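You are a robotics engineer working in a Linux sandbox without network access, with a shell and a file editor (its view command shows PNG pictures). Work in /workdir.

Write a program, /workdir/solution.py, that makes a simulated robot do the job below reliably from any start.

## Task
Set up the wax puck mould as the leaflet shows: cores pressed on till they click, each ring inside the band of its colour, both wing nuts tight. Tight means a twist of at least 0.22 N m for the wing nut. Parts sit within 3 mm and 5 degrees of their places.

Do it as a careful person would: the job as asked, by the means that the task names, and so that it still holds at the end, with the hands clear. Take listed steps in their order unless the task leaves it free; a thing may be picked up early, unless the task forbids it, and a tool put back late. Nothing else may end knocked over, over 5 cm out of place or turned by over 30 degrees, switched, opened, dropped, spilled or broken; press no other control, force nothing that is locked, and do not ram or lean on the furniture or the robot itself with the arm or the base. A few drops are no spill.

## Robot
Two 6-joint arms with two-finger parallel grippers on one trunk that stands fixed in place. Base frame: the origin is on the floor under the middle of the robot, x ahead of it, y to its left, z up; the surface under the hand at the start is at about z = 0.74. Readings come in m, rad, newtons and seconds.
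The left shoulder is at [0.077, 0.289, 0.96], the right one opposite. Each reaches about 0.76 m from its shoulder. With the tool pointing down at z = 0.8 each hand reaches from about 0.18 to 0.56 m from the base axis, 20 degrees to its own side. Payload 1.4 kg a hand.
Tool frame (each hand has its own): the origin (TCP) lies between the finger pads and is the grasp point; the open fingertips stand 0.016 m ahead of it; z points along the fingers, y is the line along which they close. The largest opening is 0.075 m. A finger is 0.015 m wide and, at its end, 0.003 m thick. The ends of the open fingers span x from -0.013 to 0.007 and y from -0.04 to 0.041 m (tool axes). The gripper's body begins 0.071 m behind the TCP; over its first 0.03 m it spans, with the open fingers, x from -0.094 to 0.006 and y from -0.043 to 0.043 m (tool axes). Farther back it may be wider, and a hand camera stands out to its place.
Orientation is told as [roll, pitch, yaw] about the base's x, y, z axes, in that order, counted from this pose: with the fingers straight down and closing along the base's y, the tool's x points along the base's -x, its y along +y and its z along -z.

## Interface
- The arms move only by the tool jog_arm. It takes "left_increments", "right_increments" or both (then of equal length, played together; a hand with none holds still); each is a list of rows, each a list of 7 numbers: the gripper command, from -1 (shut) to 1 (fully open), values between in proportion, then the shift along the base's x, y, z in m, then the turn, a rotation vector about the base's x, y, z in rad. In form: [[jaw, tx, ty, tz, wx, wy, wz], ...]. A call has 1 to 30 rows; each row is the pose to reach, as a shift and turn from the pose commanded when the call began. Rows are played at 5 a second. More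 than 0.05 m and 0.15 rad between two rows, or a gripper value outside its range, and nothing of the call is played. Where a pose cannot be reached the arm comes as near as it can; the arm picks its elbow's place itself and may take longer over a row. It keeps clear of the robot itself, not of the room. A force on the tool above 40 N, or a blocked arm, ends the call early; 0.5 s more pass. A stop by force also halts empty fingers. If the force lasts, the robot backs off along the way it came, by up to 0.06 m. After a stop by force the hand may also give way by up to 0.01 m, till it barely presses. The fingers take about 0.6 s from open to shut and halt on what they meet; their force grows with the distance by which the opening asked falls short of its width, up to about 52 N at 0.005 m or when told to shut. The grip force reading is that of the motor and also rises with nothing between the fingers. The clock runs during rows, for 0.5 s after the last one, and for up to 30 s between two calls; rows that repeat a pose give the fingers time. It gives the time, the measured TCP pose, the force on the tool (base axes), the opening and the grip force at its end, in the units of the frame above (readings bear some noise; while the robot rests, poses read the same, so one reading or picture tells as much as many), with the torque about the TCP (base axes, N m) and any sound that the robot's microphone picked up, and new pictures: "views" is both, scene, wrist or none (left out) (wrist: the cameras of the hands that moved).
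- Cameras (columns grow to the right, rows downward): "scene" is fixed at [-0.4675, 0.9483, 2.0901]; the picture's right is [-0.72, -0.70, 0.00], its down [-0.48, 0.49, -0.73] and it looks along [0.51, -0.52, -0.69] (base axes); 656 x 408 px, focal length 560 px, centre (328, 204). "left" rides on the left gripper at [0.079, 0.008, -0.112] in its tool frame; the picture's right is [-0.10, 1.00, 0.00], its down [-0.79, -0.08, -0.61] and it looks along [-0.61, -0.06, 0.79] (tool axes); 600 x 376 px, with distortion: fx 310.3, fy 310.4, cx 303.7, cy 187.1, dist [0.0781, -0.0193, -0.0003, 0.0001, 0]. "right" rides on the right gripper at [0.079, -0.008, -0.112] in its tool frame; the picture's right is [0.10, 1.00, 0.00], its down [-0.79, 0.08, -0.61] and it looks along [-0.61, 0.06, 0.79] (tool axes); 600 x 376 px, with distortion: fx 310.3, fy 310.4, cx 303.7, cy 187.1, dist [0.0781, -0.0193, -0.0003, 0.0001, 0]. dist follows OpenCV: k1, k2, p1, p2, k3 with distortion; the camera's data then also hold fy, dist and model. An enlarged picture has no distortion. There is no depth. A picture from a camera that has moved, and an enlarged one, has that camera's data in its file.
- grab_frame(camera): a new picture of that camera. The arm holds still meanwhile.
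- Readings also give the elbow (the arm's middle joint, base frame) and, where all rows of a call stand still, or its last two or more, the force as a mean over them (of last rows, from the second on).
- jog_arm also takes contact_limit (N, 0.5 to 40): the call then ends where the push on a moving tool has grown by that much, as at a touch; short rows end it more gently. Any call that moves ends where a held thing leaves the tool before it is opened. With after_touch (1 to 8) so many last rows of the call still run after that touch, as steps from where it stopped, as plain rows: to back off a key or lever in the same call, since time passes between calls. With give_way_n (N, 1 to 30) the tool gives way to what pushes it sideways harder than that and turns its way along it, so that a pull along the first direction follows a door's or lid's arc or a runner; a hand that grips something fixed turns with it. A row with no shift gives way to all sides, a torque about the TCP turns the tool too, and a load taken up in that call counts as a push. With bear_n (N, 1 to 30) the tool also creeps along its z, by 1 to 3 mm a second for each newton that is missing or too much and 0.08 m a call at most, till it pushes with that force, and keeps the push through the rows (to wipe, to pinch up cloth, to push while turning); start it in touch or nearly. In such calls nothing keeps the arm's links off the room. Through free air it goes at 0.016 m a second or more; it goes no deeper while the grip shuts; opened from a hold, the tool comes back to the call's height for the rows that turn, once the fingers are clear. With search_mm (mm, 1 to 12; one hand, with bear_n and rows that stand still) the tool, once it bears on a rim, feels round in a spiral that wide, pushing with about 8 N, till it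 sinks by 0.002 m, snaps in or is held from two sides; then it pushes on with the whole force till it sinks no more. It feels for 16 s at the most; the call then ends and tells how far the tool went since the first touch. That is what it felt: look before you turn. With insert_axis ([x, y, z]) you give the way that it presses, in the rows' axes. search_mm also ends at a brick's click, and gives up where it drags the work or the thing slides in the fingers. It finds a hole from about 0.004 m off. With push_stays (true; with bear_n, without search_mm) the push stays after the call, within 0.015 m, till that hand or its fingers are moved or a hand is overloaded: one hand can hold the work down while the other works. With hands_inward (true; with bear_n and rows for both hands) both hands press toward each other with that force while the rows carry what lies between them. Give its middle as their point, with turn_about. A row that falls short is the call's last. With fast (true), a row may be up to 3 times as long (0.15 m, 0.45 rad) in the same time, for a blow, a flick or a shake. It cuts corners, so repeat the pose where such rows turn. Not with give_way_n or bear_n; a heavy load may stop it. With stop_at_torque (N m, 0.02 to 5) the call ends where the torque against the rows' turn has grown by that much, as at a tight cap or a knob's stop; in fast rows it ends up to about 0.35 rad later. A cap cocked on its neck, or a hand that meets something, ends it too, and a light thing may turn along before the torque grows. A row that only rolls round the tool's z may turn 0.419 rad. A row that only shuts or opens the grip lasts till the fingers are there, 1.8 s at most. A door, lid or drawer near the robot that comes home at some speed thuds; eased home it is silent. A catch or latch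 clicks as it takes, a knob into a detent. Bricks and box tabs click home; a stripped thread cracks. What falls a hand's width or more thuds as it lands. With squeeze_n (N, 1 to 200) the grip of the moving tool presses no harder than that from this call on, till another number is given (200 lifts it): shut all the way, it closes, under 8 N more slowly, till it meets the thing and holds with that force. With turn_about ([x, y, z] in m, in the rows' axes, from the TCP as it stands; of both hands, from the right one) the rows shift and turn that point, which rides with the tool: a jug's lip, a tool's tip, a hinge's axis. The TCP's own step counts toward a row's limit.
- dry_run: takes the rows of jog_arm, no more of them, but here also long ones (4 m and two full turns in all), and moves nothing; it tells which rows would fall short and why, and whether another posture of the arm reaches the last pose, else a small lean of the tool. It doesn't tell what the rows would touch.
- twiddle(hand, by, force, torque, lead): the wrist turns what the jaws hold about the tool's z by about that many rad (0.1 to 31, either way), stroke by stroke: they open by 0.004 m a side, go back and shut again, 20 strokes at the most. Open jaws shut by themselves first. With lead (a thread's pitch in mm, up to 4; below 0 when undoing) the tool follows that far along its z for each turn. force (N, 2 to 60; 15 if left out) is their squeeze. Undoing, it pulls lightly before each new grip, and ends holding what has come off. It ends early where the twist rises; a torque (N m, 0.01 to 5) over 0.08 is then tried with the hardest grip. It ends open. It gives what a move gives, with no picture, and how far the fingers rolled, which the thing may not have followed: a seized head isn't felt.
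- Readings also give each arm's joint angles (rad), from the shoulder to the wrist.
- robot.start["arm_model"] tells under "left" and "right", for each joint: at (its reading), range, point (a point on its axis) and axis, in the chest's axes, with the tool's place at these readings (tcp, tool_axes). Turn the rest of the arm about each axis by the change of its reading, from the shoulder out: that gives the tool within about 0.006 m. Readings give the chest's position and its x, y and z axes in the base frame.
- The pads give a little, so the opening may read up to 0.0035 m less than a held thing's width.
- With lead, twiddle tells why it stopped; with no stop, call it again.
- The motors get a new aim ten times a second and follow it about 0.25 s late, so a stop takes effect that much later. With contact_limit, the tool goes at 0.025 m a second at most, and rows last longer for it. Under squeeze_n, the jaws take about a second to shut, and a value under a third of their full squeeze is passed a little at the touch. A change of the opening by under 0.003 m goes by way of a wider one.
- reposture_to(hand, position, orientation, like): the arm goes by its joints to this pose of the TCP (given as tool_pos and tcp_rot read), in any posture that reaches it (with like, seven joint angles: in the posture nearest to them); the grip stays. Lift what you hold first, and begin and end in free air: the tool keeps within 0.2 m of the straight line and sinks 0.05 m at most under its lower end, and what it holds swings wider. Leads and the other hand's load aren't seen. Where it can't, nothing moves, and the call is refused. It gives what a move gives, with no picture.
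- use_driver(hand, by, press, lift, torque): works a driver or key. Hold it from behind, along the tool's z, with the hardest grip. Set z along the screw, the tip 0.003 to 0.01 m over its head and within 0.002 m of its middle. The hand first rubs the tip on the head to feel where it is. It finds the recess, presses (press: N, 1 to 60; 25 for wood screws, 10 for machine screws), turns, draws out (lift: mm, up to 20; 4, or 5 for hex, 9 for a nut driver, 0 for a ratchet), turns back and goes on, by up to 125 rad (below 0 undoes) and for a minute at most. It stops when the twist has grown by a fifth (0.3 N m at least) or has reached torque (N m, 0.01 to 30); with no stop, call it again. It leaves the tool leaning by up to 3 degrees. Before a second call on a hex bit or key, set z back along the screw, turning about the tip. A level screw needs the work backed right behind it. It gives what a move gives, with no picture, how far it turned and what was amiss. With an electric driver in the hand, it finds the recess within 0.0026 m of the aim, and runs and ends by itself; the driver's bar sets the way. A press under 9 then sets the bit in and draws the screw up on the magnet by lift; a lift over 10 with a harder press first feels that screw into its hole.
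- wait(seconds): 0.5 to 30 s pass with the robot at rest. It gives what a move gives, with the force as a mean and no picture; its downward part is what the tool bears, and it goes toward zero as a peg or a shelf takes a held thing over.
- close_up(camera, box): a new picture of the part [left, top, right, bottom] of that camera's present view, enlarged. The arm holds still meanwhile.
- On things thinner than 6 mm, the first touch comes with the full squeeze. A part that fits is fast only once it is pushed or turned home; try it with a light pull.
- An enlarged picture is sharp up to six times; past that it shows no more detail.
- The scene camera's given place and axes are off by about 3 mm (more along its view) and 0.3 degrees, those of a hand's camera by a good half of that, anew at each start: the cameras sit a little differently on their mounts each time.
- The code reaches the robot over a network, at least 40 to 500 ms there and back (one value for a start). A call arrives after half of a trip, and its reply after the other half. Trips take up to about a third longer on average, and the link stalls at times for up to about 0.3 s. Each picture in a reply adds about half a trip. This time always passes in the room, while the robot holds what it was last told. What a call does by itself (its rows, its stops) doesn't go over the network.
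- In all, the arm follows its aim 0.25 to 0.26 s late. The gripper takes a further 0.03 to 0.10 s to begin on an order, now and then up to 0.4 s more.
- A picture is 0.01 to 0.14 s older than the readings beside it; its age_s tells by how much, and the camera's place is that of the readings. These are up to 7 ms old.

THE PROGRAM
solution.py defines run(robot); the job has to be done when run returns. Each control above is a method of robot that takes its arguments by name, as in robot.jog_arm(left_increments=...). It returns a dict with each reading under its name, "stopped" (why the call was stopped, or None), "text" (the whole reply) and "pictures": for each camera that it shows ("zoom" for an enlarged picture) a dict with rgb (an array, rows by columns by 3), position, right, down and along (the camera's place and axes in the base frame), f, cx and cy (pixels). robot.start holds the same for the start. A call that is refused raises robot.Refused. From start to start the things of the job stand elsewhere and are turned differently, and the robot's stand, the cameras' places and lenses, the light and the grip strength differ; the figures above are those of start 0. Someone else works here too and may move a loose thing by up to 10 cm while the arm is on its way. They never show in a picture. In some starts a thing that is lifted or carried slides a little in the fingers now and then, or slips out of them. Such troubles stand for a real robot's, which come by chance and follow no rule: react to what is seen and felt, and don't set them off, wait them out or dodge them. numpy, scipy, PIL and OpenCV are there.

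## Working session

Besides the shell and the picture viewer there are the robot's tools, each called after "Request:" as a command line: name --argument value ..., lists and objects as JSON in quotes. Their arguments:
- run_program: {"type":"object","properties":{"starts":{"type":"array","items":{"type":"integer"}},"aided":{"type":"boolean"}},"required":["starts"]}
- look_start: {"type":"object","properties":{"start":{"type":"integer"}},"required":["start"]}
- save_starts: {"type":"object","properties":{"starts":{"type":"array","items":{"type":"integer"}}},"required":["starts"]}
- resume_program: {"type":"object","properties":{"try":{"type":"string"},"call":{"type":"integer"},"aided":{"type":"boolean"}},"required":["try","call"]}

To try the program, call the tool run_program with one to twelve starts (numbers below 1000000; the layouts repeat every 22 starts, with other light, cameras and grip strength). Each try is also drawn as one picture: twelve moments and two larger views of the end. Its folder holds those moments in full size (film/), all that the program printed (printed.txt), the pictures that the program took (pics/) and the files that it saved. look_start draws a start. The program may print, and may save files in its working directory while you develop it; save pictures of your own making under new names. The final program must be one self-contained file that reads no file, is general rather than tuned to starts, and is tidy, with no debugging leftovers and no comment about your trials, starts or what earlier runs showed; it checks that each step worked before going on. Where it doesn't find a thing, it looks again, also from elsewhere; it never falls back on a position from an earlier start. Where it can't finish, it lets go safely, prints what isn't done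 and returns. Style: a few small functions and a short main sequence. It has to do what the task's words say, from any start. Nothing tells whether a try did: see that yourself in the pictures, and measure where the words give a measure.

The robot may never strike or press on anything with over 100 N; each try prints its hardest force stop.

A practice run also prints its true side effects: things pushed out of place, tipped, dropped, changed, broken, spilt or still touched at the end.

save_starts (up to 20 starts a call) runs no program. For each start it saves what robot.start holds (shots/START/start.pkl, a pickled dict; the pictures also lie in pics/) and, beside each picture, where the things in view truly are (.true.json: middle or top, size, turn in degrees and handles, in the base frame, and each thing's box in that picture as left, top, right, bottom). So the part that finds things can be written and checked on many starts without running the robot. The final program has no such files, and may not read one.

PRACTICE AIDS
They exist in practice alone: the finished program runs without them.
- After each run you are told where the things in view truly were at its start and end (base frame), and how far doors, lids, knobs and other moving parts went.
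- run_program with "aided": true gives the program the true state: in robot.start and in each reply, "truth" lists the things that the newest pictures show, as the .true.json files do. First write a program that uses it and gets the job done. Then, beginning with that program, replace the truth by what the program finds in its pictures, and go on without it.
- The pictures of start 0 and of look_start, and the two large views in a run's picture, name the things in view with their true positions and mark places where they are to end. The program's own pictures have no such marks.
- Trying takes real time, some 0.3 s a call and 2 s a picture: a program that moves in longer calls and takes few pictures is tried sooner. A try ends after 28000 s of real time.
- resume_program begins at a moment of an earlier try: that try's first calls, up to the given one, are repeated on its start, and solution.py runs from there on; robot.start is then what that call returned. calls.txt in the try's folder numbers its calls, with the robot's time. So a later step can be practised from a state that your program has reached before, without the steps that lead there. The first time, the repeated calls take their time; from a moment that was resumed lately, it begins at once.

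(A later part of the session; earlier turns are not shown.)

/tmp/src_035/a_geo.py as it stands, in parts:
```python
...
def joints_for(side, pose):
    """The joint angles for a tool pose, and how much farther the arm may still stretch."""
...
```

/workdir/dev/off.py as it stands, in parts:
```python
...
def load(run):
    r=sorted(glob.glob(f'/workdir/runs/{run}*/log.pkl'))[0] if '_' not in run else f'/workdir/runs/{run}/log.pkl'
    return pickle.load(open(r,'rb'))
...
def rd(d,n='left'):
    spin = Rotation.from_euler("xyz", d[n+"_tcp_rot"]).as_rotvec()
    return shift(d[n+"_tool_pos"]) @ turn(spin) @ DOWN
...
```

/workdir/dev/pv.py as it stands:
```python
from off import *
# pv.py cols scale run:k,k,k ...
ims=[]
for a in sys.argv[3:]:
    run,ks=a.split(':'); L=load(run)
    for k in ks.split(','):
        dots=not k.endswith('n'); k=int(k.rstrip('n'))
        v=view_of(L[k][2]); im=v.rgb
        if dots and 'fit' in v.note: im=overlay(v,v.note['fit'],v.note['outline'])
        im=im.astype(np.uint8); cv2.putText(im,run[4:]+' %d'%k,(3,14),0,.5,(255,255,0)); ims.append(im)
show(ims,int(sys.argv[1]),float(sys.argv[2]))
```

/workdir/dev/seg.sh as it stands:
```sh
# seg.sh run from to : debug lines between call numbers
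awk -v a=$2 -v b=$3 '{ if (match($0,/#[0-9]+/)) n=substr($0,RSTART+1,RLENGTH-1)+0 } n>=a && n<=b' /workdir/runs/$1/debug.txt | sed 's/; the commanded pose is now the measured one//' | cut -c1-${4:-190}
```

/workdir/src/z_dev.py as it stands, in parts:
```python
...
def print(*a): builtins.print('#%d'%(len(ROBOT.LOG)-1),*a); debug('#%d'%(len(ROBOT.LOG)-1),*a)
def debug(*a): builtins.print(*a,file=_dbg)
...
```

Request:
run_program --starts '[77,99,23,45,28,64,24,25,26]' --aided true

```text
start 77: the program ran to its end; ended at 3001 s after 1575 calls; force stops 0; side effects: none; picture: runs/036_start77/film.png
truly, at the start (base frame, m): mould base middle [0.653, -0.055, 0.773], turned 97.0 degrees; stamp disc middle [0.52, 0.322, 0.762], turned -94.0 degrees; mould ring middle [0.384, 0.223, 0.755], turned -82.0 degrees; stamp disc middle [0.515, 0.257, 0.762], turned -94.0 degrees; mould ring middle [0.327, -0.026, 0.755], turned -67.0 degrees; stamp disc middle [0.51, 0.191, 0.762], turned -94.0 degrees; mould ring middle [0.708, 0.216, 0.755], turned -20.0 degrees; stamp disc middle [0.505, 0.125, 0.762], turned -94.0 degrees; mould ring middle [0.385, 0.403, 0.755], turned 80.0 degrees; clamp plate middle [0.672, -0.334, 0.756], turned -103.0 degrees; thick washer middle [0.409, -0.245, 0.742], turned 142.0 degrees; thick washer middle [0.521, -0.015, 0.742], turned -23.0 degrees; mould core middle [0.322, -0.311, 0.76], turned 97.0 degrees; mould core middle [0.504, 0.06, 0.76], turned 4.0 degrees; mould core middle [0.441, -0.044, 0.76], turned -148.0 degrees; mould core middle [0.4, -0.062, 0.76], turned 121.0 degrees
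truly, at the end (base frame, m): mould base middle [0.653, -0.055, 0.773], turned 97.0 degrees; stamp disc middle [0.608, -0.019, 0.758], turned -115.0 degrees; mould ring middle [0.697, -0.091, 0.769], turned -149.0 degrees; stamp disc middle [0.618, -0.101, 0.758], turned -177.0 degrees; mould ring middle [0.618, -0.101, 0.769], turned -96.0 degrees; stamp disc middle [0.687, -0.009, 0.758], turned -118.0 degrees; mould ring middle [0.688, -0.009, 0.769], turned -86.0 degrees; stamp disc middle [0.697, -0.091, 0.758], turned -107.0 degrees; mould ring middle [0.608, -0.019, 0.769], turned 35.0 degrees; clamp plate middle [0.652, -0.056, 0.801], turned -83.0 degrees; thick washer middle [0.666, -0.153, 0.792], turned 90.0 degrees; thick washer middle [0.641, 0.043, 0.792], turned -60.0 degrees; mould core middle [0.618, -0.101, 0.783], turned 166.0 degrees; mould core middle [0.687, -0.009, 0.783], turned -57.0 degrees; mould core middle [0.608, -0.019, 0.783], turned -153.0 degrees; mould core middle [0.698, -0.091, 0.783], turned 95.0 degrees
#524 Setback: stopped in row 2 (left hand): the held thing left the tool; the commanded pose is now the measured one
#593 Setback: stopped in row 2 (left hand): the held thing left the tool; the commanded pose is now the measured one
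#652 Setback: stopped in row 2 (left hand): the held thing left the tool; the commanded pose is now the measured one
#705 Setback: stopped in row 2 (left hand): the held thing left the tool; the commanded pose is now the measured one
#785 Setback: stopped in row 2 (left hand): the held thing left the tool; the commanded pose is now the measured one
#952 Setback: stopped in row 2 (right hand): the held thing left the tool; the commanded pose is now the measured one
#1574 Setback: a wing nut does not get tight
#1574 Not done: 2 x wing nut not tight

start 99: the program ran to its end; ended at 742 s after 390 calls; force stops 0; side effects: none; picture: runs/036_start99/film.png
truly, at the start (base frame, m): mould base middle [0.653, -0.055, 0.773], turned 97.0 degrees; stamp disc middle [0.52, 0.322, 0.762], turned -94.0 degrees; mould ring middle [0.384, 0.223, 0.755], turned -82.0 degrees; stamp disc middle [0.515, 0.257, 0.762], turned -94.0 degrees; mould ring middle [0.327, -0.026, 0.755], turned -67.0 degrees; stamp disc middle [0.51, 0.191, 0.762], turned -94.0 degrees; mould ring middle [0.708, 0.216, 0.755], turned -20.0 degrees; stamp disc middle [0.505, 0.125, 0.762], turned -94.0 degrees; mould ring middle [0.385, 0.403, 0.755], turned 80.0 degrees; clamp plate middle [0.672, -0.334, 0.756], turned -103.0 degrees; thick washer middle [0.409, -0.245, 0.742], turned 142.0 degrees; thick washer middle [0.521, -0.015, 0.742], turned -23.0 degrees; mould core middle [0.322, -0.311, 0.76], turned 97.0 degrees; mould core middle [0.504, 0.06, 0.76], turned 4.0 degrees; mould core middle [0.441, -0.044, 0.76], turned -148.0 degrees; mould core middle [0.4, -0.062, 0.76], turned 121.0 degrees
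truly, at the end (base frame, m): mould base middle [0.653, -0.055, 0.773], turned 97.0 degrees; stamp disc middle [0.608, -0.019, 0.758], turned -120.0 degrees; mould ring middle [0.384, 0.223, 0.755], turned -82.0 degrees; stamp disc middle [0.619, -0.101, 0.758], turned -93.0 degrees; mould ring middle [0.327, -0.026, 0.755], turned -67.0 degrees; stamp disc middle [0.688, -0.009, 0.758], turned -116.0 degrees; mould ring middle [0.708, 0.216, 0.755], turned -20.0 degrees; stamp disc middle [0.739, -0.044, 0.754], turned 137.0 degrees; mould ring middle [0.385, 0.403, 0.755], turned 80.0 degrees; clamp plate middle [0.672, -0.334, 0.756], turned -103.0 degrees; thick washer middle [0.409, -0.245, 0.742], turned 142.0 degrees; thick washer middle [0.521, -0.015, 0.742], turned -23.0 degrees; mould core middle [0.322, -0.311, 0.76], turned 97.0 degrees; mould core middle [0.504, 0.06, 0.76], turned 4.0 degrees; mould core middle [0.441, -0.044, 0.76], turned -148.0 degrees; mould core middle [0.4, -0.062, 0.76], turned 121.0 degrees
#97 Setback: stopped in row 15 (right hand): the held thing left the tool; the commanded pose is now the measured one
#134 Setback: the disc is not in the hand
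#233 Setback: no loose disc is in sight
#260 Setback: no loose disc is in sight
#286 Setback: no loose disc is in sight
#312 Setback: no loose disc is in sight
#338 Setback: no loose disc is in sight
#364 Setback: no loose disc is in sight
#390 Setback: no loose disc is in sight
#390 Not done: 1 x disc not fitted, 4 x core not fitted, 2 x orange ring not fitted, 2 x teal ring not fitted, 1 x clamp plate not fitted, 2 x washer not fitted, 2 x wing nut not fitted, 2 x wing nut not tight

start 23: the program ran to its end; ended at 2318 s after 1063 calls; force stops 0; side effects: none; picture: runs/036_start23/film.png
truly, at the start (base frame, m): mould base middle [0.571, 0.115, 0.773], turned -159.0 degrees; stamp disc middle [0.513, 0.487, 0.762], turned -90.0 degrees; mould ring middle [0.563, 0.584, 0.755], turned 139.0 degrees; stamp disc middle [0.513, 0.421, 0.762], turned -90.0 degrees; stamp disc middle [0.513, 0.355, 0.762], turned -90.0 degrees; mould ring middle [0.646, 0.305, 0.755], turned -120.0 degrees; stamp disc middle [0.513, 0.289, 0.762], turned -90.0 degrees; mould ring middle [0.276, 0.211, 0.755], turned -5.0 degrees; clamp plate middle [0.576, -0.163, 0.756], turned -91.0 degrees; thick washer middle [0.378, -0.228, 0.742], turned -174.0 degrees; thick washer middle [0.386, 0.108, 0.742], turned 94.0 degrees; mould core middle [0.445, -0.146, 0.76], turned -158.0 degrees; mould core middle [0.426, -0.085, 0.76], turned 92.0 degrees; mould core middle [0.356, -0.057, 0.76], turned 37.0 degrees; mould core middle [0.464, -0.277, 0.76], turned -175.0 degrees; wing nut middle [0.716, -0.189, 0.75], turned 93.0 degrees
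truly, at the end (base frame, m): mould base middle [0.571, 0.115, 0.773], turned -159.0 degrees; stamp disc middle [0.547, 0.063, 0.758], turned -160.0 degrees; mould ring middle [0.595, 0.167, 0.769], turned 99.0 degrees; stamp disc middle [0.595, 0.167, 0.758], turned -118.0 degrees; stamp disc middle [0.623, 0.092, 0.758], turned -160.0 degrees; mould ring middle [0.623, 0.092, 0.769], turned -146.0 degrees; stamp disc middle [0.518, 0.138, 0.758], turned -74.0 degrees; clamp plate middle [0.57, 0.114, 0.801], turned 20.0 degrees; thick washer middle [0.663, 0.148, 0.792], turned 148.0 degrees; mould core middle [0.624, 0.092, 0.783], turned -126.0 degrees; mould core middle [0.596, 0.167, 0.783], turned 125.0 degrees; mould core middle [0.519, 0.138, 0.783], turned 69.0 degrees; mould core middle [0.547, 0.063, 0.783], turned -140.0 degrees; wing nut middle [0.48, 0.081, 0.805], turned 7.0 degrees; wing nut middle [0.663, 0.149, 0.805], turned 148.0 degrees; stamp board middle [0.513, 0.388, 0.749], turned -90.0 degrees
#549 Setback: stopped in row 2 (left hand): the held thing left the tool; the commanded pose is now the measured one
#603 Setback: stopped in row 2 (left hand): the held thing left the tool; the commanded pose is now the measured one
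#644 Setback: stopped in row 2 (left hand): the held thing left the tool; the commanded pose is now the measured one
#679 Setback: stopped in row 2 (left hand): the held thing left the tool; the commanded pose is now the measured one
#714 Setback: stopped in row 2 (left hand): the held thing left the tool; the commanded pose is now the measured one
#1063 The mould is set up.

start 45: the program ran to its end; ended at 2679 s after 1247 calls; force stops 0; side effects: none; picture: runs/036_start45/film.png
truly, at the start (base frame, m): mould base middle [0.571, 0.115, 0.773], turned -159.0 degrees; stamp disc middle [0.513, 0.487, 0.762], turned -90.0 degrees; mould ring middle [0.563, 0.584, 0.755], turned 139.0 degrees; stamp disc middle [0.513, 0.421, 0.762], turned -90.0 degrees; mould ring middle [0.249, 0.335, 0.755], turned 50.0 degrees; stamp disc middle [0.513, 0.355, 0.762], turned -90.0 degrees; mould ring middle [0.646, 0.305, 0.755], turned -120.0 degrees; stamp disc middle [0.513, 0.289, 0.762], turned -90.0 degrees; mould ring middle [0.276, 0.211, 0.755], turned -5.0 degrees; clamp plate middle [0.576, -0.163, 0.756], turned -91.0 degrees; thick washer middle [0.378, -0.228, 0.742], turned -174.0 degrees; thick washer middle [0.386, 0.108, 0.742], turned 94.0 degrees; mould core middle [0.445, -0.146, 0.76], turned -158.0 degrees; mould core middle [0.426, -0.085, 0.76], turned 92.0 degrees; mould core middle [0.356, -0.057, 0.76], turned 37.0 degrees; mould core middle [0.464, -0.277, 0.76], turned -175.0 degrees
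truly, at the end (base frame, m): mould base middle [0.571, 0.115, 0.773], turned -159.0 degrees; stamp disc middle [0.547, 0.063, 0.758], turned -162.0 degrees; stamp disc middle [0.595, 0.167, 0.758], turned -119.0 degrees; stamp disc middle [0.623, 0.092, 0.758], turned -159.0 degrees; mould ring middle [0.623, 0.092, 0.769], turned -147.0 degrees; stamp disc middle [0.519, 0.138, 0.758], turned -76.0 degrees; clamp plate middle [0.571, 0.114, 0.801], turned 20.0 degrees; thick washer middle [0.664, 0.15, 0.792], turned 74.0 degrees; mould core middle [0.624, 0.092, 0.783], turned -116.0 degrees; mould core middle [0.596, 0.167, 0.783], turned 123.0 degrees; mould core middle [0.519, 0.138, 0.783], turned 69.0 degrees; mould core middle [0.547, 0.063, 0.783], turned -138.0 degrees; wing nut middle [0.48, 0.081, 0.805], turned -13.0 degrees; wing nut middle [0.663, 0.149, 0.805], turned 142.0 degrees; stamp board middle [0.513, 0.388, 0.749], turned -90.0 degrees
#564 Setback: the base is not where it was
#623 Setback: the wing nut is not where it was
#683 Setback: the wing nut is not where it was
#734 Setback: the wing nut is not where it was
#824 Setback: stopped in row 2 (left hand): the held thing left the tool; the commanded pose is now the measured one
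#865 Setback: stopped in row 2 (left hand): the held thing left the tool; the commanded pose is now the measured one
#920 Setback: stopped in row 2 (left hand): the held thing left the tool; the commanded pose is now the measured one
#985 Setback: stopped in row 2 (left hand): the held thing left the tool; the commanded pose is now the measured one
#1247 The mould is set up.

start 28: the program ran to its end; ended at 1565 s after 777 calls; force stops 0; side effects: none; picture: runs/036_start28/film.png
truly, at the start (base frame, m): mould base middle [0.559, -0.103, 0.773], turned 83.0 degrees; stamp disc middle [0.46, 0.289, 0.762], turned -90.0 degrees; mould ring middle [0.536, 0.447, 0.755], turned -159.0 degrees; stamp disc middle [0.46, 0.223, 0.762], turned -90.0 degrees; mould ring middle [0.271, -0.037, 0.755], turned 101.0 degrees; stamp disc middle [0.46, 0.157, 0.762], turned -90.0 degrees; mould ring middle [0.557, 0.129, 0.755], turned 145.0 degrees; stamp disc middle [0.46, 0.091, 0.762], turned -90.0 degrees; mould ring middle [0.618, 0.316, 0.755], turned -39.0 degrees; clamp plate middle [0.58, -0.442, 0.756], turned -1.0 degrees; thick washer middle [0.359, -0.151, 0.742], turned -8.0 degrees; thick washer middle [0.417, -0.481, 0.742], turned 115.0 degrees; mould core middle [0.438, -0.251, 0.76], turned 178.0 degrees; mould core middle [0.471, -0.26, 0.76], turned -178.0 degrees; mould core middle [0.32, -0.315, 0.76], turned 146.0 degrees; mould core middle [0.342, -0.359, 0.76], turned -117.0 degrees
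truly, at the end (base frame, m): mould base middle [0.559, -0.103, 0.773], turned 83.0 degrees; stamp disc middle [0.514, -0.138, 0.758], turned -86.0 degrees; mould ring middle [0.594, -0.149, 0.769], turned 114.0 degrees; stamp disc middle [0.524, -0.057, 0.758], turned -111.0 degrees; mould ring middle [0.603, -0.067, 0.769], turned 66.0 degrees; stamp disc middle [0.604, -0.067, 0.758], turned -114.0 degrees; mould ring middle [0.514, -0.138, 0.769], turned 118.0 degrees; stamp disc middle [0.594, -0.149, 0.758], turned -113.0 degrees; mould ring middle [0.524, -0.056, 0.769], turned -82.0 degrees; clamp plate middle [0.558, -0.104, 0.801], turned 83.0 degrees; thick washer middle [0.548, -0.2, 0.792], turned 63.0 degrees; thick washer middle [0.571, -0.006, 0.792], turned -109.0 degrees; mould core middle [0.604, -0.067, 0.783], turned -154.0 degrees; mould core middle [0.594, -0.149, 0.783], turned -166.0 degrees; mould core middle [0.525, -0.057, 0.783], turned -124.0 degrees; mould core middle [0.515, -0.139, 0.783], turned -80.0 degrees
#777 The mould is set up.

start 64: the program ran to its end; ended at 2399 s after 1086 calls; force stops 0; side effects: none; picture: runs/036_start64/film.png
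truly, at the start (base frame, m): mould base middle [0.429, -0.114, 0.773], turned 7.0 degrees; stamp disc middle [0.443, 0.272, 0.762], turned -88.0 degrees; mould ring middle [0.23, 0.003, 0.755], turned 82.0 degrees; stamp disc middle [0.445, 0.206, 0.762], turned -88.0 degrees; mould ring middle [0.647, 0.259, 0.755], turned 101.0 degrees; stamp disc middle [0.447, 0.14, 0.762], turned -88.0 degrees; mould ring middle [0.546, 0.294, 0.755], turned -143.0 degrees; stamp disc middle [0.449, 0.074, 0.762], turned -88.0 degrees; mould ring middle [0.577, 0.09, 0.755], turned 30.0 degrees; clamp plate middle [0.635, -0.343, 0.756], turned -86.0 degrees; thick washer middle [0.549, 0.015, 0.742], turned -33.0 degrees; thick washer middle [0.469, -0.4, 0.742], turned -40.0 degrees; mould core middle [0.462, -0.317, 0.76], turned 27.0 degrees; mould core middle [0.495, -0.439, 0.76], turned 1.0 degrees; mould core middle [0.349, -0.376, 0.76], turned -91.0 degrees; mould core middle [0.522, -0.395, 0.76], turned 49.0 degrees
truly, at the end (base frame, m): mould base middle [0.429, -0.114, 0.773], turned 7.0 degrees; stamp disc middle [0.464, -0.069, 0.758], turned -128.0 degrees; stamp disc middle [0.393, -0.159, 0.758], turned -77.0 degrees; mould ring middle [0.383, -0.078, 0.769], turned 78.0 degrees; stamp disc middle [0.383, -0.079, 0.758], turned -13.0 degrees; stamp disc middle [0.474, -0.148, 0.758], turned -133.0 degrees; mould ring middle [0.464, -0.069, 0.769], turned 6.0 degrees; clamp plate middle [0.428, -0.114, 0.801], turned 7.0 degrees; thick washer middle [0.332, -0.127, 0.792], turned 77.0 degrees; thick washer middle [0.526, -0.102, 0.792], turned 40.0 degrees; mould core middle [0.393, -0.159, 0.783], turned 52.0 degrees; mould core middle [0.475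, -0.148, 0.783], turned 46.0 degrees; mould core middle [0.383, -0.079, 0.783], turned -37.0 degrees; mould core middle [0.465, -0.069, 0.783], turned 101.0 degrees; wing nut middle [0.526, -0.101, 0.805], turned 1.0 degrees; wing nut middle [0.332, -0.126, 0.805], turned -171.0 degrees
#294 Setback: the teal ring is not where it was
#385 Setback: the teal ring does not go on
#663 Setback: the wing nut is not where it was
#718 Setback: the wing nut is not where it was
#1086 The mould is set up.

start 24: the program ran to its end; ended at 1694 s after 829 calls; force stops 0; side effects: none; picture: runs/036_start24/film.png
truly, at the start (base frame, m): mould base middle [0.5, 0.112, 0.773], turned -98.0 degrees; stamp disc middle [0.465, 0.499, 0.762], turned -75.0 degrees; mould ring middle [0.641, 0.351, 0.755], turned -112.0 degrees; stamp disc middle [0.482, 0.435, 0.762], turned -75.0 degrees; mould ring middle [0.272, 0.433, 0.755], turned -155.0 degrees; stamp disc middle [0.499, 0.372, 0.762], turned -75.0 degrees; mould ring middle [0.344, 0.165, 0.755], turned -93.0 degrees; stamp disc middle [0.515, 0.308, 0.762], turned -75.0 degrees; mould ring middle [0.698, 0.478, 0.755], turned -8.0 degrees; clamp plate middle [0.56, -0.22, 0.756], turned -100.0 degrees; thick washer middle [0.339, 0.032, 0.742], turned 105.0 degrees; thick washer middle [0.32, -0.08, 0.742], turned 33.0 degrees; mould core middle [0.28, -0.029, 0.76], turned 110.0 degrees; mould core middle [0.64, 0.035, 0.76], turned 97.0 degrees; mould core middle [0.658, -0.04, 0.76], turned 134.0 degrees; mould core middle [0.387, -0.146, 0.76], turned 65.0 degrees
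truly, at the end (base frame, m): mould base middle [0.5, 0.112, 0.773], turned -98.0 degrees; stamp disc middle [0.534, 0.066, 0.758], turned 173.0 degrees; mould ring middle [0.466, 0.159, 0.769], turned -134.0 degrees; stamp disc middle [0.466, 0.159, 0.758], turned -129.0 degrees; mould ring middle [0.454, 0.077, 0.769], turned 103.0 degrees; stamp disc middle [0.454, 0.077, 0.758], turned -83.0 degrees; mould ring middle [0.545, 0.147, 0.769], turned -88.0 degrees; stamp disc middle [0.545, 0.148, 0.758], turned -50.0 degrees; mould ring middle [0.533, 0.067, 0.769], turned -57.0 degrees; clamp plate middle [0.499, 0.112, 0.801], turned -98.0 degrees; thick washer middle [0.513, 0.209, 0.792], turned -165.0 degrees; thick washer middle [0.487, 0.015, 0.792], turned 15.0 degrees; mould core middle [0.466, 0.159, 0.783], turned 151.0 degrees; mould core middle [0.546, 0.147, 0.783], turned 117.0 degrees; mould core middle [0.534, 0.066, 0.783], turned 149.0 degrees; mould core middle [0.455, 0.077, 0.783], turned 83.0 degrees
#435 Setback: the washer is not where it was
#829 The mould is set up.

start 25: the program ran to its end; ended at 1674 s after 844 calls; force stops 0; side effects: none; picture: runs/036_start25/film.png
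truly, at the start (base frame, m): mould base middle [0.455, -0.094, 0.773], turned -178.0 degrees; stamp disc middle [0.366, 0.294, 0.762], turned -87.0 degrees; mould ring middle [0.533, 0.29, 0.755], turned -118.0 degrees; stamp disc middle [0.369, 0.228, 0.762], turned -87.0 degrees; mould ring middle [0.567, 0.153, 0.755], turned -171.0 degrees; stamp disc middle [0.372, 0.162, 0.762], turned -87.0 degrees; mould ring middle [0.462, 0.383, 0.755], turned -71.0 degrees; stamp disc middle [0.375, 0.096, 0.762], turned -87.0 degrees; mould ring middle [0.709, 0.25, 0.755], turned -117.0 degrees; clamp plate middle [0.681, -0.409, 0.756], turned 176.0 degrees; thick washer middle [0.291, -0.227, 0.742], turned -141.0 degrees; thick washer middle [0.347, -0.367, 0.742], turned -141.0 degrees; mould core middle [0.576, -0.289, 0.76], turned 84.0 degrees; mould core middle [0.449, -0.473, 0.76], turned -128.0 degrees; mould core middle [0.491, -0.499, 0.76], turned -172.0 degrees; mould core middle [0.466, -0.293, 0.76], turned 144.0 degrees
truly, at the end (base frame, m): mould base middle [0.455, -0.094, 0.773], turned -178.0 degrees; stamp disc middle [0.413, -0.055, 0.758], turned -136.0 degrees; mould ring middle [0.415, -0.135, 0.769], turned -173.0 degrees; stamp disc middle [0.495, -0.052, 0.758], turned -59.0 degrees; mould ring middle [0.497, -0.133, 0.769], turned 164.0 degrees; mould ring middle [0.412, -0.055, 0.769], turned -136.0 degrees; stamp disc middle [0.415, -0.135, 0.758], turned -130.0 degrees; mould ring middle [0.495, -0.052, 0.769], turned -145.0 degrees; clamp plate middle [0.454, -0.093, 0.801], turned -179.0 degrees; thick washer middle [0.358, -0.097, 0.792], turned 5.0 degrees; thick washer middle [0.553, -0.09, 0.792], turned 53.0 degrees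; mould core middle [0.495, -0.053, 0.783], turned 111.0 degrees; mould core middle [0.415, -0.135, 0.783], turned -78.0 degrees; mould core middle [0.497, -0.133, 0.783], turned -124.0 degrees; mould core middle [0.413, -0.055, 0.783], turned 176.0 degrees; wing nut middle [0.553, -0.091, 0.805], turned 2.0 degrees
#844 The mould is set up.

start 26: the program ran to its end; ended at 1424 s after 795 calls; force stops 1, the hardest at 40 N; side effects: none; picture: runs/036_start26/film.png
truly, at the start (base frame, m): mould base middle [0.486, -0.201, 0.773], turned -83.0 degrees; stamp disc middle [0.293, 0.189, 0.762], turned -62.0 degrees; mould ring middle [0.645, -0.058, 0.755], turned 35.0 degrees; stamp disc middle [0.324, 0.131, 0.762], turned -62.0 degrees; mould ring middle [0.611, 0.189, 0.755], turned -127.0 degrees; stamp disc middle [0.355, 0.073, 0.762], turned -62.0 degrees; mould ring middle [0.51, 0.047, 0.755], turned -52.0 degrees; stamp disc middle [0.386, 0.015, 0.762], turned -62.0 degrees; mould ring middle [0.328, -0.093, 0.755], turned -45.0 degrees; clamp plate middle [0.596, -0.513, 0.756], turned -8.0 degrees; thick washer middle [0.281, -0.581, 0.742], turned 112.0 degrees; thick washer middle [0.494, -0.37, 0.742], turned 121.0 degrees; mould core middle [0.664, -0.186, 0.76], turned 91.0 degrees; mould core middle [0.278, -0.472, 0.76], turned -14.0 degrees; mould core middle [0.243, -0.446, 0.76], turned -116.0 degrees; mould core middle [0.363, -0.574, 0.76], turned -98.0 degrees
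truly, at the end (base frame, m): mould base middle [0.486, -0.201, 0.773], turned -83.0 degrees; stamp disc middle [0.441, -0.166, 0.758], turned -119.0 degrees; mould ring middle [0.441, -0.165, 0.769], turned 56.0 degrees; stamp disc middle [0.521, -0.156, 0.758], turned -152.0 degrees; mould ring middle [0.521, -0.156, 0.769], turned -155.0 degrees; stamp disc middle [0.53, -0.238, 0.758], turned -101.0 degrees; mould ring middle [0.45, -0.247, 0.769], turned -82.0 degrees; stamp disc middle [0.451, -0.247, 0.758], turned -145.0 degrees; mould ring middle [0.53, -0.238, 0.769], turned -72.0 degrees; clamp plate middle [0.485, -0.203, 0.801], turned 97.0 degrees; thick washer middle [0.475, -0.103, 0.792], turned 139.0 degrees; thick washer middle [0.497, -0.299, 0.792], turned -117.0 degrees; mould core middle [0.521, -0.156, 0.783], turned 100.0 degrees; mould core middle [0.451, -0.247, 0.783], turned 30.0 degrees; mould core middle [0.442, -0.165, 0.783], turned 6.0 degrees; mould core middle [0.531, -0.237, 0.783], turned -48.0 degrees
#795 The mould is set up.
```

```bash
cd /workdir/dev; cat > tw.sh <<'E'
cd /workdir/runs; for r in $1*; do echo == $r; grep -E "TIGHTEN|twisted|seize|Setback|key" $r/debug.txt | awk '/TIGHTEN/{if(s)print s; s=$2 $5; on=1; k=0; next} !on{next} /key/{k++; h=$NF; next} /seize/{s=s" |"k"k h"h" "($2>.02?"T":"H")$4; k=0; next} /Setback/{s=s" SET"; next} /twisted/{ if($4>.09||$4<-.09) s=s" "$4; else s=s"." ; if($5<.012) s=s"!"} END{print s}' | sed 's/0\././g' | cut -c1-${2:-500}; done
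E
sh tw.sh 036
```

```text
== 036_start23
(.098,#536 SET
(.098,#577 SET
(.098,#631 SET
(.098,#672 SET
(.098,#707 SET
(.098,#742 |7k h-.4 T.7...... |1k h-.7 H.84.. .13 .12 .13 .11 .17 |1k h.1 H.98 .18 .17 .19 .2 .47
(-.098,#849 |11k h-.2 H........ |1k h-.4 H........ |1k h-1.3 H.21 .19 .22 .27 .25 .3 .28 .38 .35 .44 .34 .31 |1k h-1.7 H.21 .24 .26 .4 .3 .32 .35 .32 .35 .41 .48
(.098,#1024 |0k h-1.7 H.84 .25 .27 .25 .28 .3 .28 .18 .16 .23 .25 |1k h-.2 H.91 .46
== 036_start24
(.098,#578 |13k h.1 H.07 .34 .28 .41 .39 .44 .42 .47
(-.098,#684 |12k h.2 T.35.... .15 .12. |1k h-.9 H.35 .36 .34 .39 .37 .38 .39 .36 .43 .41 .49
(.098,#809 |0k h-.9 H.07 .28 .42 .39 .37 .42 .46
== 036_start25
(.098,#488 |13k h-.1 H.49 .24 .33 .27 .28 .31 .27 .26 .26 .25 .32 |1k h.4 H.49 .3 .28 .37 .3 .3 .31 .26 .23 .21 .27 .38 |1k h.3 H.49 .35 .26 .28 .31 .32 .31 .29 .36 .26 .38 .34 .4 |1k h-.2 H.56 .26 .26 .27 .4 .27 .26 .2 .41 .26 .32 .4 |1k h.2 H.56 .25 .34 .31 .32 .28 .33 .36 .28 .38 .36 .38 .43 |1k h.2 H.56 .27 .32 .28 .3 .41 .26 .24 .27 .47
(-.098,#726 |13k h.1 H.0 .28 .32 .31 .49
(.098,#824 |0k h.1 H.56 .19 .31 .4 .29 .47
== 036_start26
(.098,#492 |12k h.4 H........ |1k h-.4 H.07 .28 .3 .33 .41 .41 .53
(-.098,#620 |11k h.4 H.0 |1k h-.7 H........ |1k h-1.0 H.0 .27 .3 .28 .28 .37 .44 .43 .61
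(.098,#757 |0k h-1.0 H.07 |1k h-1.9 H.07 .32 .33 .33 .32 .47
== 036_start28
(.098,#545 |12k h.4 T.7 .2 .25 .45
(-.098,#634 |12k h-.6 T.28....... |1k h-1.4 H.35 .27 .33 .29 .32 .3 .34 .38 .41 .44 .45
(.098,#757 |0k h-1.4 T.7 .26 .34 .34 .29 .43 .44 .45
== 036_start45
(.098,#796 SET
(.098,#852 SET
(.098,#893 SET
(.098,#948 |0k h3.8 T.84....... SET
(.098,#1013 |0k h2.6 T.84....... |5k h-.2 H.91 .15 .26 .24 .23 .26 .3 .62
(-.098,#1081 |11k h.2 H.07...... |1k h-.8 H.07 |1k h-1.7 H.21 .3 .32 .34 .31 .33 .38 .3 .34 .5
(.098,#1221 |0k h-1.7 H.98 .34 .2 .26 .37 .3 .35 .4 .29 .36 .32 .27 .83
== 036_start64
(.098,#613 SET
(.098,#690 |0k h1.5 T.35....... SET
(.098,#745 |0k h2.6 T.35....... |2k h-.6 T.28...... |1k h.3 T.28....... |1k h-.6 H........ |1k h-1.2 H.35 .19 .19 .27 .29 .22 .24 .23 .34 .34 .41 |1k h.1 H.35 .23 .28 .26 .3 .25 .21 .23 .24 .29 .35 |1k h-.3 H.35 .21 .26 .27 .32 .27 .26 .24 .37 .35 .41 .44 |1k h-.2 H.35 .23 .26 .15 .3 .27 .33 .42 .41 .37 .5
(-.098,#948 |12k h.1 H........ |1k h-.5 H.0 .23 .33 .29 .28 .37 .51
(.098,#1062 |0k h-.5 H.35 .21 .23 .24 .27 .33 .35 .35 .51
== 036_start77
(.098,#509 SET
(.098,#552 SET
(.098,#621 |0k h4.1 T.91....... SET
(.098,#680 |0k h3.5 T.91....... SET
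(.098,#733 |0k h3.4 T.91....... SET
(.098,#813 |0k h1.7 T.91....... |3k h.0 H.84 .17 .1 .1 .13 .11 .12 .16 .16 |1k h-.4 H.98 .16 .3 .23 .42 .31 .28 .27 .28 .3 .31 .68
(-.098,#894 SET
(-.098,#980 |0k h2.5 T.84....... |4k h.1 T.84....... |1k h-.8 H.84 .1 .12 .14 .11 .18 .39 .26 .22 |1k h-.3 H.84 .23 .27 .24 .28 .18 .18 .25 .26 .21 |1k h.3 H.91 .28 .28 .44 .13 .28 .32 .19 .2 .33 .23 |1k h.0 H.91 .28 .36 .29 .31 .19 .22 .33 .24 .15 .28 |1k h.3 H.98 .23 .26 .23 .23 .2 .24 .33 .15 .29 |1k h-.1 H.98 .23 .24 .22 .2 .31 .16 .23 .24 .25 |1k h.2 H.98 .23 .22 .4 .27 .22 .2 .27 .22 .2 .32 |1k h-.1 H.98 .21 .39 .31 .24 .22 .21 .22 .24 .24 .21 |1k h-.3 H.98 .25 .27 .32 .26 .26 .32 .25 .18 
== 036_start99
```

```bash
cd /workdir/dev; sh seg.sh 036_start23 536 552 150; echo; sh seg.sh 036_start28 757 780 150 | grep -E "twist|seize"; echo; sh seg.sh 036_start64 650 665 150;  sh seg.sh 036_start64 710 719 150 | grep -v twisted; echo; grep -n -B6 -A3 "force" ../runs/036_start26/debug.txt | cut -c1-170
```

```text
  #536 see wing nut 0.69 [    1.1     0.5    -0.    -10.1    25.3 -1063.7]
  seated [ 1.415  0.862 -0.382] 0.025
TIGHTEN (0.098, 0) left #536
  #538 see mould 0.67 [ 0.2  0.1 -0.4 -0.6 -0.2  1.3]
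  #539 see wing nut 0.68 [    1.2     1.4     3.1     0.8     4.7 -1054.5]
  #541 see wing nut 0.81 [-0.8 -1.2  0.  -0.6  6.4 -8.1]
  key -0.46 -0.47 tilt 0.61 [ 1.3 -0.3  1.9] height 7.1
  turned 1.7 0.04
  #547 see wing nut 0.82 [  -0.5    2.    -0.4    3.9    2.8 -360.3]
  key 1.83 1.47 tilt 0.47 [-0.3  0.   0.3] height 6.7
  #549 stopped: stopped in row 2 (left hand): the held thing left the tool
#549 Setback: stopped in row 2 (left hand): the held thing left the tool

  seize 0.038 lean 0.7 cost 1.0 [ 0.1 -0.6 -0.5]
  twisted 0.06 0.02 0.26 0.0366 [0.1 0.4 1. ]
  twisted 0.09 0.04 0.34 0.0366 [-0.3 -0.6  1.8]
  twisted 0.12 0.07 0.34 0.0366 [-0.9 -0.2  1.2]
  twisted 0.15 0.1 0.29 0.0366 [-2.7 -1.4 -0.7]
  twisted 0.18 0.12 0.43 0.0366 [-1.1 -1.   2.1]
  twisted 0.19 0.14 0.44 0.0366 [-0.6 -0.3  2.2]
  twisted 0.21 0.16 0.45 0.0366 [ 0.4 -0.3  2.1]

  #650 see wing nut 0.36 [   1.4    2.9   -0.5   -0.5    0.  -252.3]
  key 1.69 1.43 tilt 0.0 [-0.8 -0.4 -1.5] height 3.3
  turned 1.85 0.02
  #657 see wing nut 0.81 [ 2.   3.4 -1.8  7.1 -2.8 -3.2]
  key 1.68 1.68 tilt 0.0 [ 0.7 -0.7  1.6] height 1.5
  turned 1.85 0.05
  #663 see wing nut 0.26 [   1.     2.     0.    -1.8   -0.2 -779.3]
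#663 Setback: the wing nut is not where it was
  #712 see wing nut 0.80 [ 0.5  0.7  0.3  0.2 -2.   7.4]
  key 1.38 1.38 tilt 0.0 [2.3 1.9 2.6] height 2.6
  turned 1.85 0.08
  #718 see wing nut 0.29 [  -0.     0.9   -0.8   -1.3   -0.8 -941. ]
#718 Setback: the wing nut is not where it was

287-  seated [ 0.915 -1.213 -0.997] 0.002
288-TIGHTEN (0.098, 0) right #492
289-  #494 see mould 0.82 [-0.4  4.   0.5  9.2  2.2 -1.6]
290-  #495 see wing nut 0.84 [   1.4    1.1    2.8   -1.7    0.1 1463.7]
291-  #497 see wing nut 0.78 [ 0.2 -0.4 -0.2 -3.3 -1.3 -5.1]
292-  key -0.44 -0.44 tilt 0.0 [0.1 0.1 4.3] height 6.6
293:  #500 stopped: stopped in row 16 (right hand): the force on the tool passed its limit at 40 N (the readings are from after the stop); the commanded pose is now the m
294-  turned 1.72 0.01
295-  #503 see wing nut 0.71 [ -2.    2.2   0.6   5.5   3.3 -45.4]
296-  key 1.82 1.77 tilt 0.0 [-1.1 -0.1 -0.5] height 7.2
```

```bash
cd /workdir/dev; sh seg.sh 036_start45 535 740 150 | grep -v "twisted\|turned\|peck" | head -70
```

```text
  #540 see mould 0.59 [-2.2 -1.5  0.7 -3.4  8.7  9.7]
  #541 see wing nut 0.69 [  -0.3   -0.7    1.8   -8.2   21.7 -725.4]
  seated [1.57  0.953 0.237] 0.016
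MOVE wing nut left (0.098, 0) cost 3.5 lean 0.77 [ 0.252 -0.226  0.735] #541
  #545 see wing nut 0.84 [ -4.7  -0.8  11.1 -43.9  47.1 -10.6]
  #549 see wing nut 0.63 [ 0.5  2.5  0.7 -6.5 -0.2  6.9]
  grasp miss [-2.499  0.755  1.22 ]
  #555 see wing nut 0.61 [ 1.1 -0.   0.2 -8.2 -0.5  3.7]
  grasp miss [1.703 4.888 1.619]
  #558 see wing nut 0.59 [-0.3 -0.3  0.3 -8.4 -0.4 -0.3]
  grasp miss [0.66  3.223 1.322]
  #560 see wing nut 0.72 [-1.5  0.7  0.5  8.3 11.5 11.6]
  #563 see wing nut 0.71 [ 2.   2.5 -0.3 16.5 -3.9 -0.4]
  #564 see mould 0.31 [-2.4 -2.6  6.7  3.7 -4.9 -2.9]
#564 Setback: the base is not where it was
  #566 see wing nut 0.72 [ -2.8  -1.7   1.8 -10.6   1.5  11.2]
  #571 see wing nut 0.75 [ -2.7  -6.1  12.3 -55.8  36.   44.4]
wing nut [(0.49, [0.254, -0.232, 0.737])]
MOVE wing nut left (0.098, 0) cost 3.9 lean 0.77 [ 0.254 -0.232  0.737] #598
  #601 see wing nut 0.76 [ -2.1  -0.4   9.3 -26.8  26.4 -17. ]
  #607 see wing nut 0.68 [ -0.8   1.1   0.  -16.8  20.6  14.5]
  grasp miss [-0.155  1.     0.805]
  #609 see wing nut 0.48 [  2.7  -0.1   1.9   8.   37.  182.4]
  #612 see wing nut 0.53 [  3.9   0.6   0.4 -20.3  48.4  14.3]
  #613 see mould 0.53 [-0.7  1.9  0.6  2.8  2.3  4.4]
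  #614 see stud 0.71 [ 0.6  1.6 -0.1  0.  -0.  -0. ]
  #614 see stud 0.80 [ 0.6 -0.3  0.2  0.1  0.1 -0. ]
  pressed [-13.814   9.709  -9.651  37.858  56.511   1.966]
  #622 see mould 0.37 [  0.7  -0.6   1.9   3.4   7.5 -22.5]
  #623 see wing nut 0.16 [   -1.5     1.9    -2.6   -21.2    -1.6 -1051.1]
#623 Setback: the wing nut is not where it was
wing nut [(0.39, [0.657, 0.184, 0.795], 0.0)]
MOVE wing nut left (0.098, 0) cost 4.3 lean 0.77 [0.657 0.184 0.795] #650
  #652 see wing nut 0.74 [ 4.3 -5.8 -3.2  6.   4.4 32.2]
  #657 see wing nut 0.65 [ 0.7  1.  -0.7  7.2  2.6 13.9]
  grasp miss [ 1.382 -1.371  1.086]
  #659 see wing nut 0.59 [  1.7   0.3  -0.1 -25.1  11.3 161.3]
  #662 see wing nut 0.42 [  2.2  -2.5  -0.6  -8.4  31.3 -58.2]
  #663 see mould 0.55 [-2.1 -3.   0.9  2.4 -1.8 -6.2]
  #664 see stud 0.69 [ 2.   0.6 -0.1  0.4 -0.5 -0. ]
  #664 see stud 0.73 [-0.6  0.1 -0.1 -0.1 -0.1 -0. ]
  #667 see wing nut 0.59 [  0.9  -3.1  -0.8 -33.1  -7.  152.4]
  #668 see mould 0.58 [-0.   1.9 -0.2  1.3  0.6  2.3]
  #672 see wing nut 0.65 [  1.5  -2.   -0.7   9.3 -27.4  59.8]
  #673 see mould 0.58 [-0.4 -1.7 -0.1 -0.2 -1.  -1.4]
  pressed [-114.534   22.005   -5.65    10.345   37.24     1.625]
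  #682 see mould 0.71 [-0.8  1.1 -0.  -0.6  2.7  6.3]
  #683 see wing nut 0.25 [  1.1   1.2   1.    7.7   3.4 246.7]
#683 Setback: the wing nut is not where it was
wing nut [(0.41, [0.574, 0.194, 0.787], 0.0)]
MOVE wing nut left (0.098, 0) cost 3.8 lean 0.77 [0.574 0.194 0.787] #710
  #712 see wing nut 0.72 [-2.7 -1.9  3.4  7.8 -2.9  7.4]
  #718 see wing nut 0.59 [-0.  -0.2 -0.3  3.5  3.7 -2.4]
  grasp miss [1.032 2.288 1.46 ]
  #720 see wing nut 0.62 [   1.2   -3.6   -0.4   31.5  -49.7 -257.2]
  #723 see wing nut 0.43 [  1.3   0.8   0.2  -1.7  -2.4 -13.3]
  #724 see mould 0.46 [-1.3  0.3  0.5  2.5  1.8  4. ]
  #725 see stud 0.72 [ 1.8  1.3 -0.1  0.2  0.1  0. ]
  #725 see stud 0.80 [-0.6  0.5  0.   0.1 -0.  -0. ]
  pressed [-12.371   0.172  -9.645   7.738  47.985   3.981]
  #733 see mould 0.49 [ 0.7 -2.6  0.7  0.6 -1.  -2.6]
  #734 see wing nut 0.24 [   0.8    2.9   -2.9   19.7  -15.2 -321. ]
#734 Setback: the wing nut is not where it was
wing nut [(0.37, [0.65, 0.168, 0.797], 0.0), (0.27, [0.702, 0.155, 0.735]), (0.21, [0.705, 0.191, 0.765], 1.51), (0.21, [0.644, 0.145, 0.795], 0.12)]
```

```bash
cd /workdir/dev; sh seg.sh 036_start45 609 796 150 | grep "peck\|pressed\|MOVE\|stopped\|seated" | head -40; python3 pv.py 4 0.55 036_start45:607,609,612,614,657,659,662,667,672,718,720,723
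```

```text
  peck 0 [0. 0. 0.] [-50.6   0.8 -10. ]
  pressed [-13.814   9.709  -9.651  37.858  56.511   1.966]
MOVE wing nut left (0.098, 0) cost 4.3 lean 0.77 [0.657 0.184 0.795] #650
  peck 0 [0. 0. 0.] [-1.2 -0.9 -1.5]
  peck 1 [0. 0. 0.] [-2.6 -1.2 -1.8]
  peck 2 [0. 0. 0.] [ 0.6  0.5 -1.9]
  peck 3 [0.4 0.4 0. ] [ 0.3  0.3 -1.8]
  peck 4 [-1.1 -0.2  0. ] [-1.9 -0.1 -2.7]
  peck 5 [ 1.2 -0.3  0. ] [ 2.  -0.3 -2.4]
  peck 6 [-0.5  0.9  0. ] [ -5.5   3.8 -13.7]
  pressed [-114.534   22.005   -5.65    10.345   37.24     1.625]
MOVE wing nut left (0.098, 0) cost 3.8 lean 0.77 [0.574 0.194 0.787] #710
  peck 0 [0. 0. 0.] [-58.8  -3.1  -3.3]
  pressed [-12.371   0.172  -9.645   7.738  47.985   3.981]
MOVE wing nut left (0.098, 0) cost 3.5 lean 0.77 [0.65  0.168 0.797] #761
  peck 0 [0. 0. 0.] [ 3.8  0.6 -0.3]
  peck 1 [0. 0. 0.] [ 0.4  0.9 -4.7]
  pressed [ 2.24  -0.734 -0.473 -8.272 -8.157  2.339]
  seated [ 1.419  0.353 -0.56 ] 0.01
```

View /tmp/a.png

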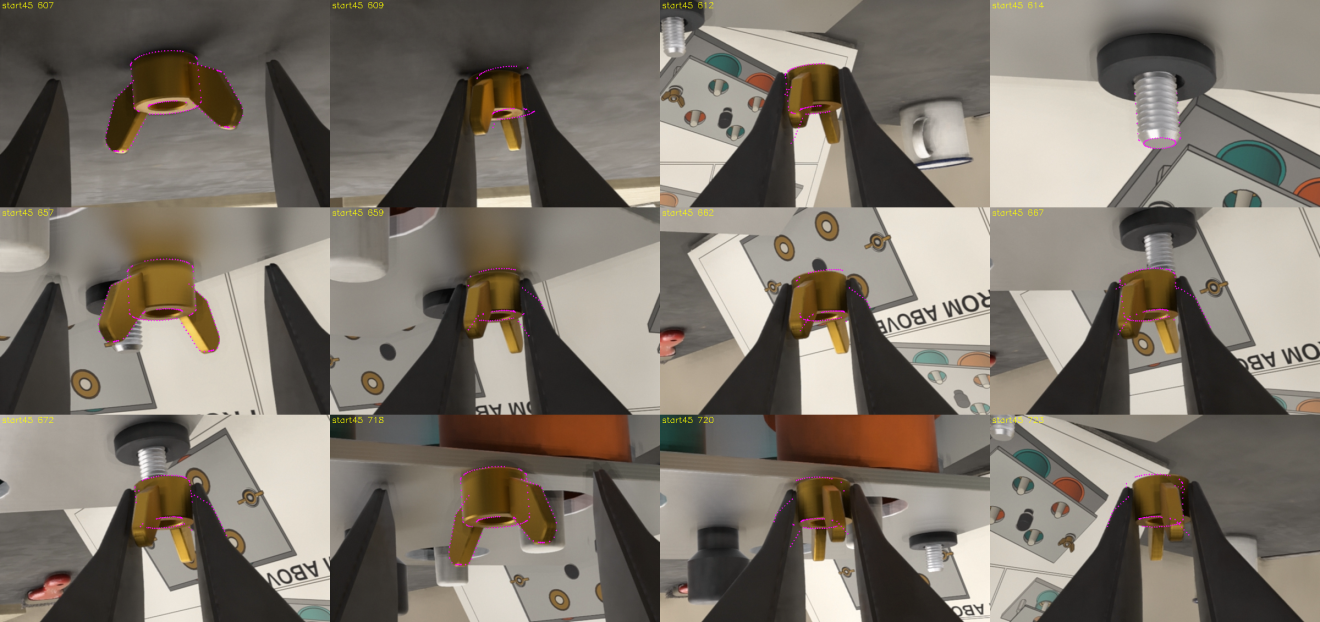

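```bash
cd /workdir/dev; python3 pv.py 4 0.55 036_start64:650,657,663,718,294 036_start45:564 036_start24:435; python3 - <<'E'
from off import *
L=load('036_start26')
for k in 498,499,500,501: 
    d=L[k][2]; print(k,d['right_tool_pos'],d['right_joint angles'],d['right_wrist_force'],d['right_torque'], joints_for(-1,rd(d,'right'))[1].round(4), d['text'].split('\n')[-3:] if k==500 else '')
E
sh seg.sh 036_start64 320 386 150 | grep -v "see mould" | cut -c1-70 | paste - - | head -30
```

```text
498 [0.4761, -0.1039, 0.8209] [0.398, 1.038, 0.0, 0.904, 1.187, 1.548, 0.36] [0.0, -0.5, 0.4] [-0.03, -0.04, -0.02] 0.0212 
499 [0.4765, -0.1042, 0.8194] [0.398, 1.044, 0.0, 0.897, 1.19, 1.548, 0.363] [-0.4, 0.3, -0.2] [0.01, 0.05, 0.03] 0.0205 
500 [0.4735, -0.1002, 0.8138] [0.342, 0.819, 0.0, 1.347, 0.97, 1.534, 1.719] [0.7, 0.0, -0.2] [-0.02, 0.0, 0.01] 0.0702 ['chest axes: [[1.0, 0.0, 0.0], [0.0, 1.0, 0.0], [0.0, 0.0, 1.0]]', 'stops so far: 1, the hardest at 40 N', 'stopped in row 16 (right hand): the force on the tool passed its limit at 40 N (the readings are from after the stop); the commanded pose is now the measured one']
501 [0.4721, -0.1011, 0.8392] [0.34, 0.787, 0.0, 1.299, 1.061, 1.534, 1.719] [-0.8, 0.5, 0.4] [0.0, 0.01, 0.0] 0.0634 
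MOVE teal ring left (-0.041, 0.04) cost 2.8 lean 0.84 [0.739 0.227 0.7	  #323 see teal ring 0.81 [  0.4   0.3   2.4  11.8 -10.   -1.7]
  #328 see teal ring 0.91 [-0.3  0.8 -0.1 11.9 -5.6  2.1]	  grasp miss [-0.713  0.457 -1.2  ]
  #330 see teal ring 0.68 [-4.1  1.   6.7 -7.5 -8.6  0.2]	  #333 see teal ring 0.93 [ 4.  -6.5 -0.8 -1.7 -1.3  0.4]
  peck 0 [0. 0. 0.] [ 1.  -2.3 -0.9]	  #337 see teal ring 0.94 [-0.1 -0.7  0.7  0.8 -2.   0.1]
  peck 1 [0. 0. 0.] [ 3.  -1.3  0.3]	  peck 2 [0. 0. 0.] [ 1.2 -0.9  0.5]
  peck 3 [1.  0.8 0. ] [0.5 0.6 0. ]	  #342 see teal ring 0.94 [ 0.  -0.  -0.1  0.9  0.9 -0. ]
  peck 4 [-2.4 -0.3  0. ] [-2.   1.5 -0.4]	  peck 5 [ 2.5 -0.9  0. ] [ 1.5 -1.   0.1]
  peck 6 [-0.9  1.9  0. ] [-0.3  0.4 -0.1]	  #347 see teal ring 0.96 [-0.3  0.4 -0.4  1.9  1.5  0.1]
  peck 7 [-1.7 -2.   0. ] [-1.6 -0.9 -0.3]	  peck 8 [3.9 0.9 0. ] [ 3.1 -0.1  0.1]
  peck 9 [-4.2  0.9  0. ] [-3.5  0.8 -0.7]	  #352 see teal ring 0.93 [ 0.1 -0.1  0.4 -1.2 -0.7 -0.1]
  peck 10 [ 2.1 -2.5  0. ] [ 1.3 -1.9  0.2]	  peck 11 [1.5 2.9 0. ] [1.8 1.8 0.2]
  peck 12 [-4.6 -1.7  0. ] [-3.5 -0.5 -0.2]	  #357 see teal ring 0.91 [-0.   0.5 -0.4  2.1  2.7  0.1]
  peck 13 [ 5.5 -0.6  0. ] [ 4.8 -1.   0.2]	  peck 14 [-3.4  2.8  0. ] [-3.3  1.2 -0.2]
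  peck 15 [-0.7 -3.6  0. ] [-1.9 -0.8 -0.4]	  #362 see teal ring 0.88 [-0.6 -0.3  0.2  0.6 -0.9  0.1]
  peck 16 [4.9 2.4 0. ] [4.7 0.7 0.4]	  peck 17 [-6.6  0.   0. ] [-5.4  1.4 -0.2]
  peck 18 [ 4.9 -2.7  0. ] [ 3.6 -3.   0.1]	  #367 see teal ring 0.85 [0.3 0.2 0.  0.4 2.1 0.1]
  peck 19 [-0.3  4.1  0. ] [1.4 2.4 0.2]	  peck 20 [-4.5 -3.4  0. ] [-5.  -1.9 -0. ]
  peck 21 [7.4 0.6 0. ] [ 6.   0.4 -0. ]	  #372 see teal ring 0.82 [ 0.4 -0.4 -0.5 -2.4 -4.1  0. ]
  peck 22 [-6.3  2.5  0. ] [-5.3  2.  -0.5]	  peck 23 [ 1.9 -4.4  0. ] [ 0.9 -2.8 -0.5]
  peck 24 [4.  4.1 0. ] [ 3.   2.6 -0.4]	  #377 see teal ring 0.87 [-0.3  0.6  0.2  8.8  8.2 -0.3]
  peck 25 [-7.7 -1.7  0. ] [-6.5 -0.5 -0.6]	  peck 26 [ 7.6 -1.9  0. ] [ 6.4 -1.4 -0.3]
  peck 27 [-3.3  4.6  0. ] [-1.7  1.8 -0.7]	  #382 see teal ring 0.92 [ 0.1 -0.6  0.4 -5.8 -3.5  0.7]
  peck 28 [-2.7 -4.9  0. ] [-2.8 -3.1 -0.4]	  peck 29 [7.8 2.4 0. ] [ 6.7  0.7 -0.4]
#385 Setback: the teal ring does not go on	
```

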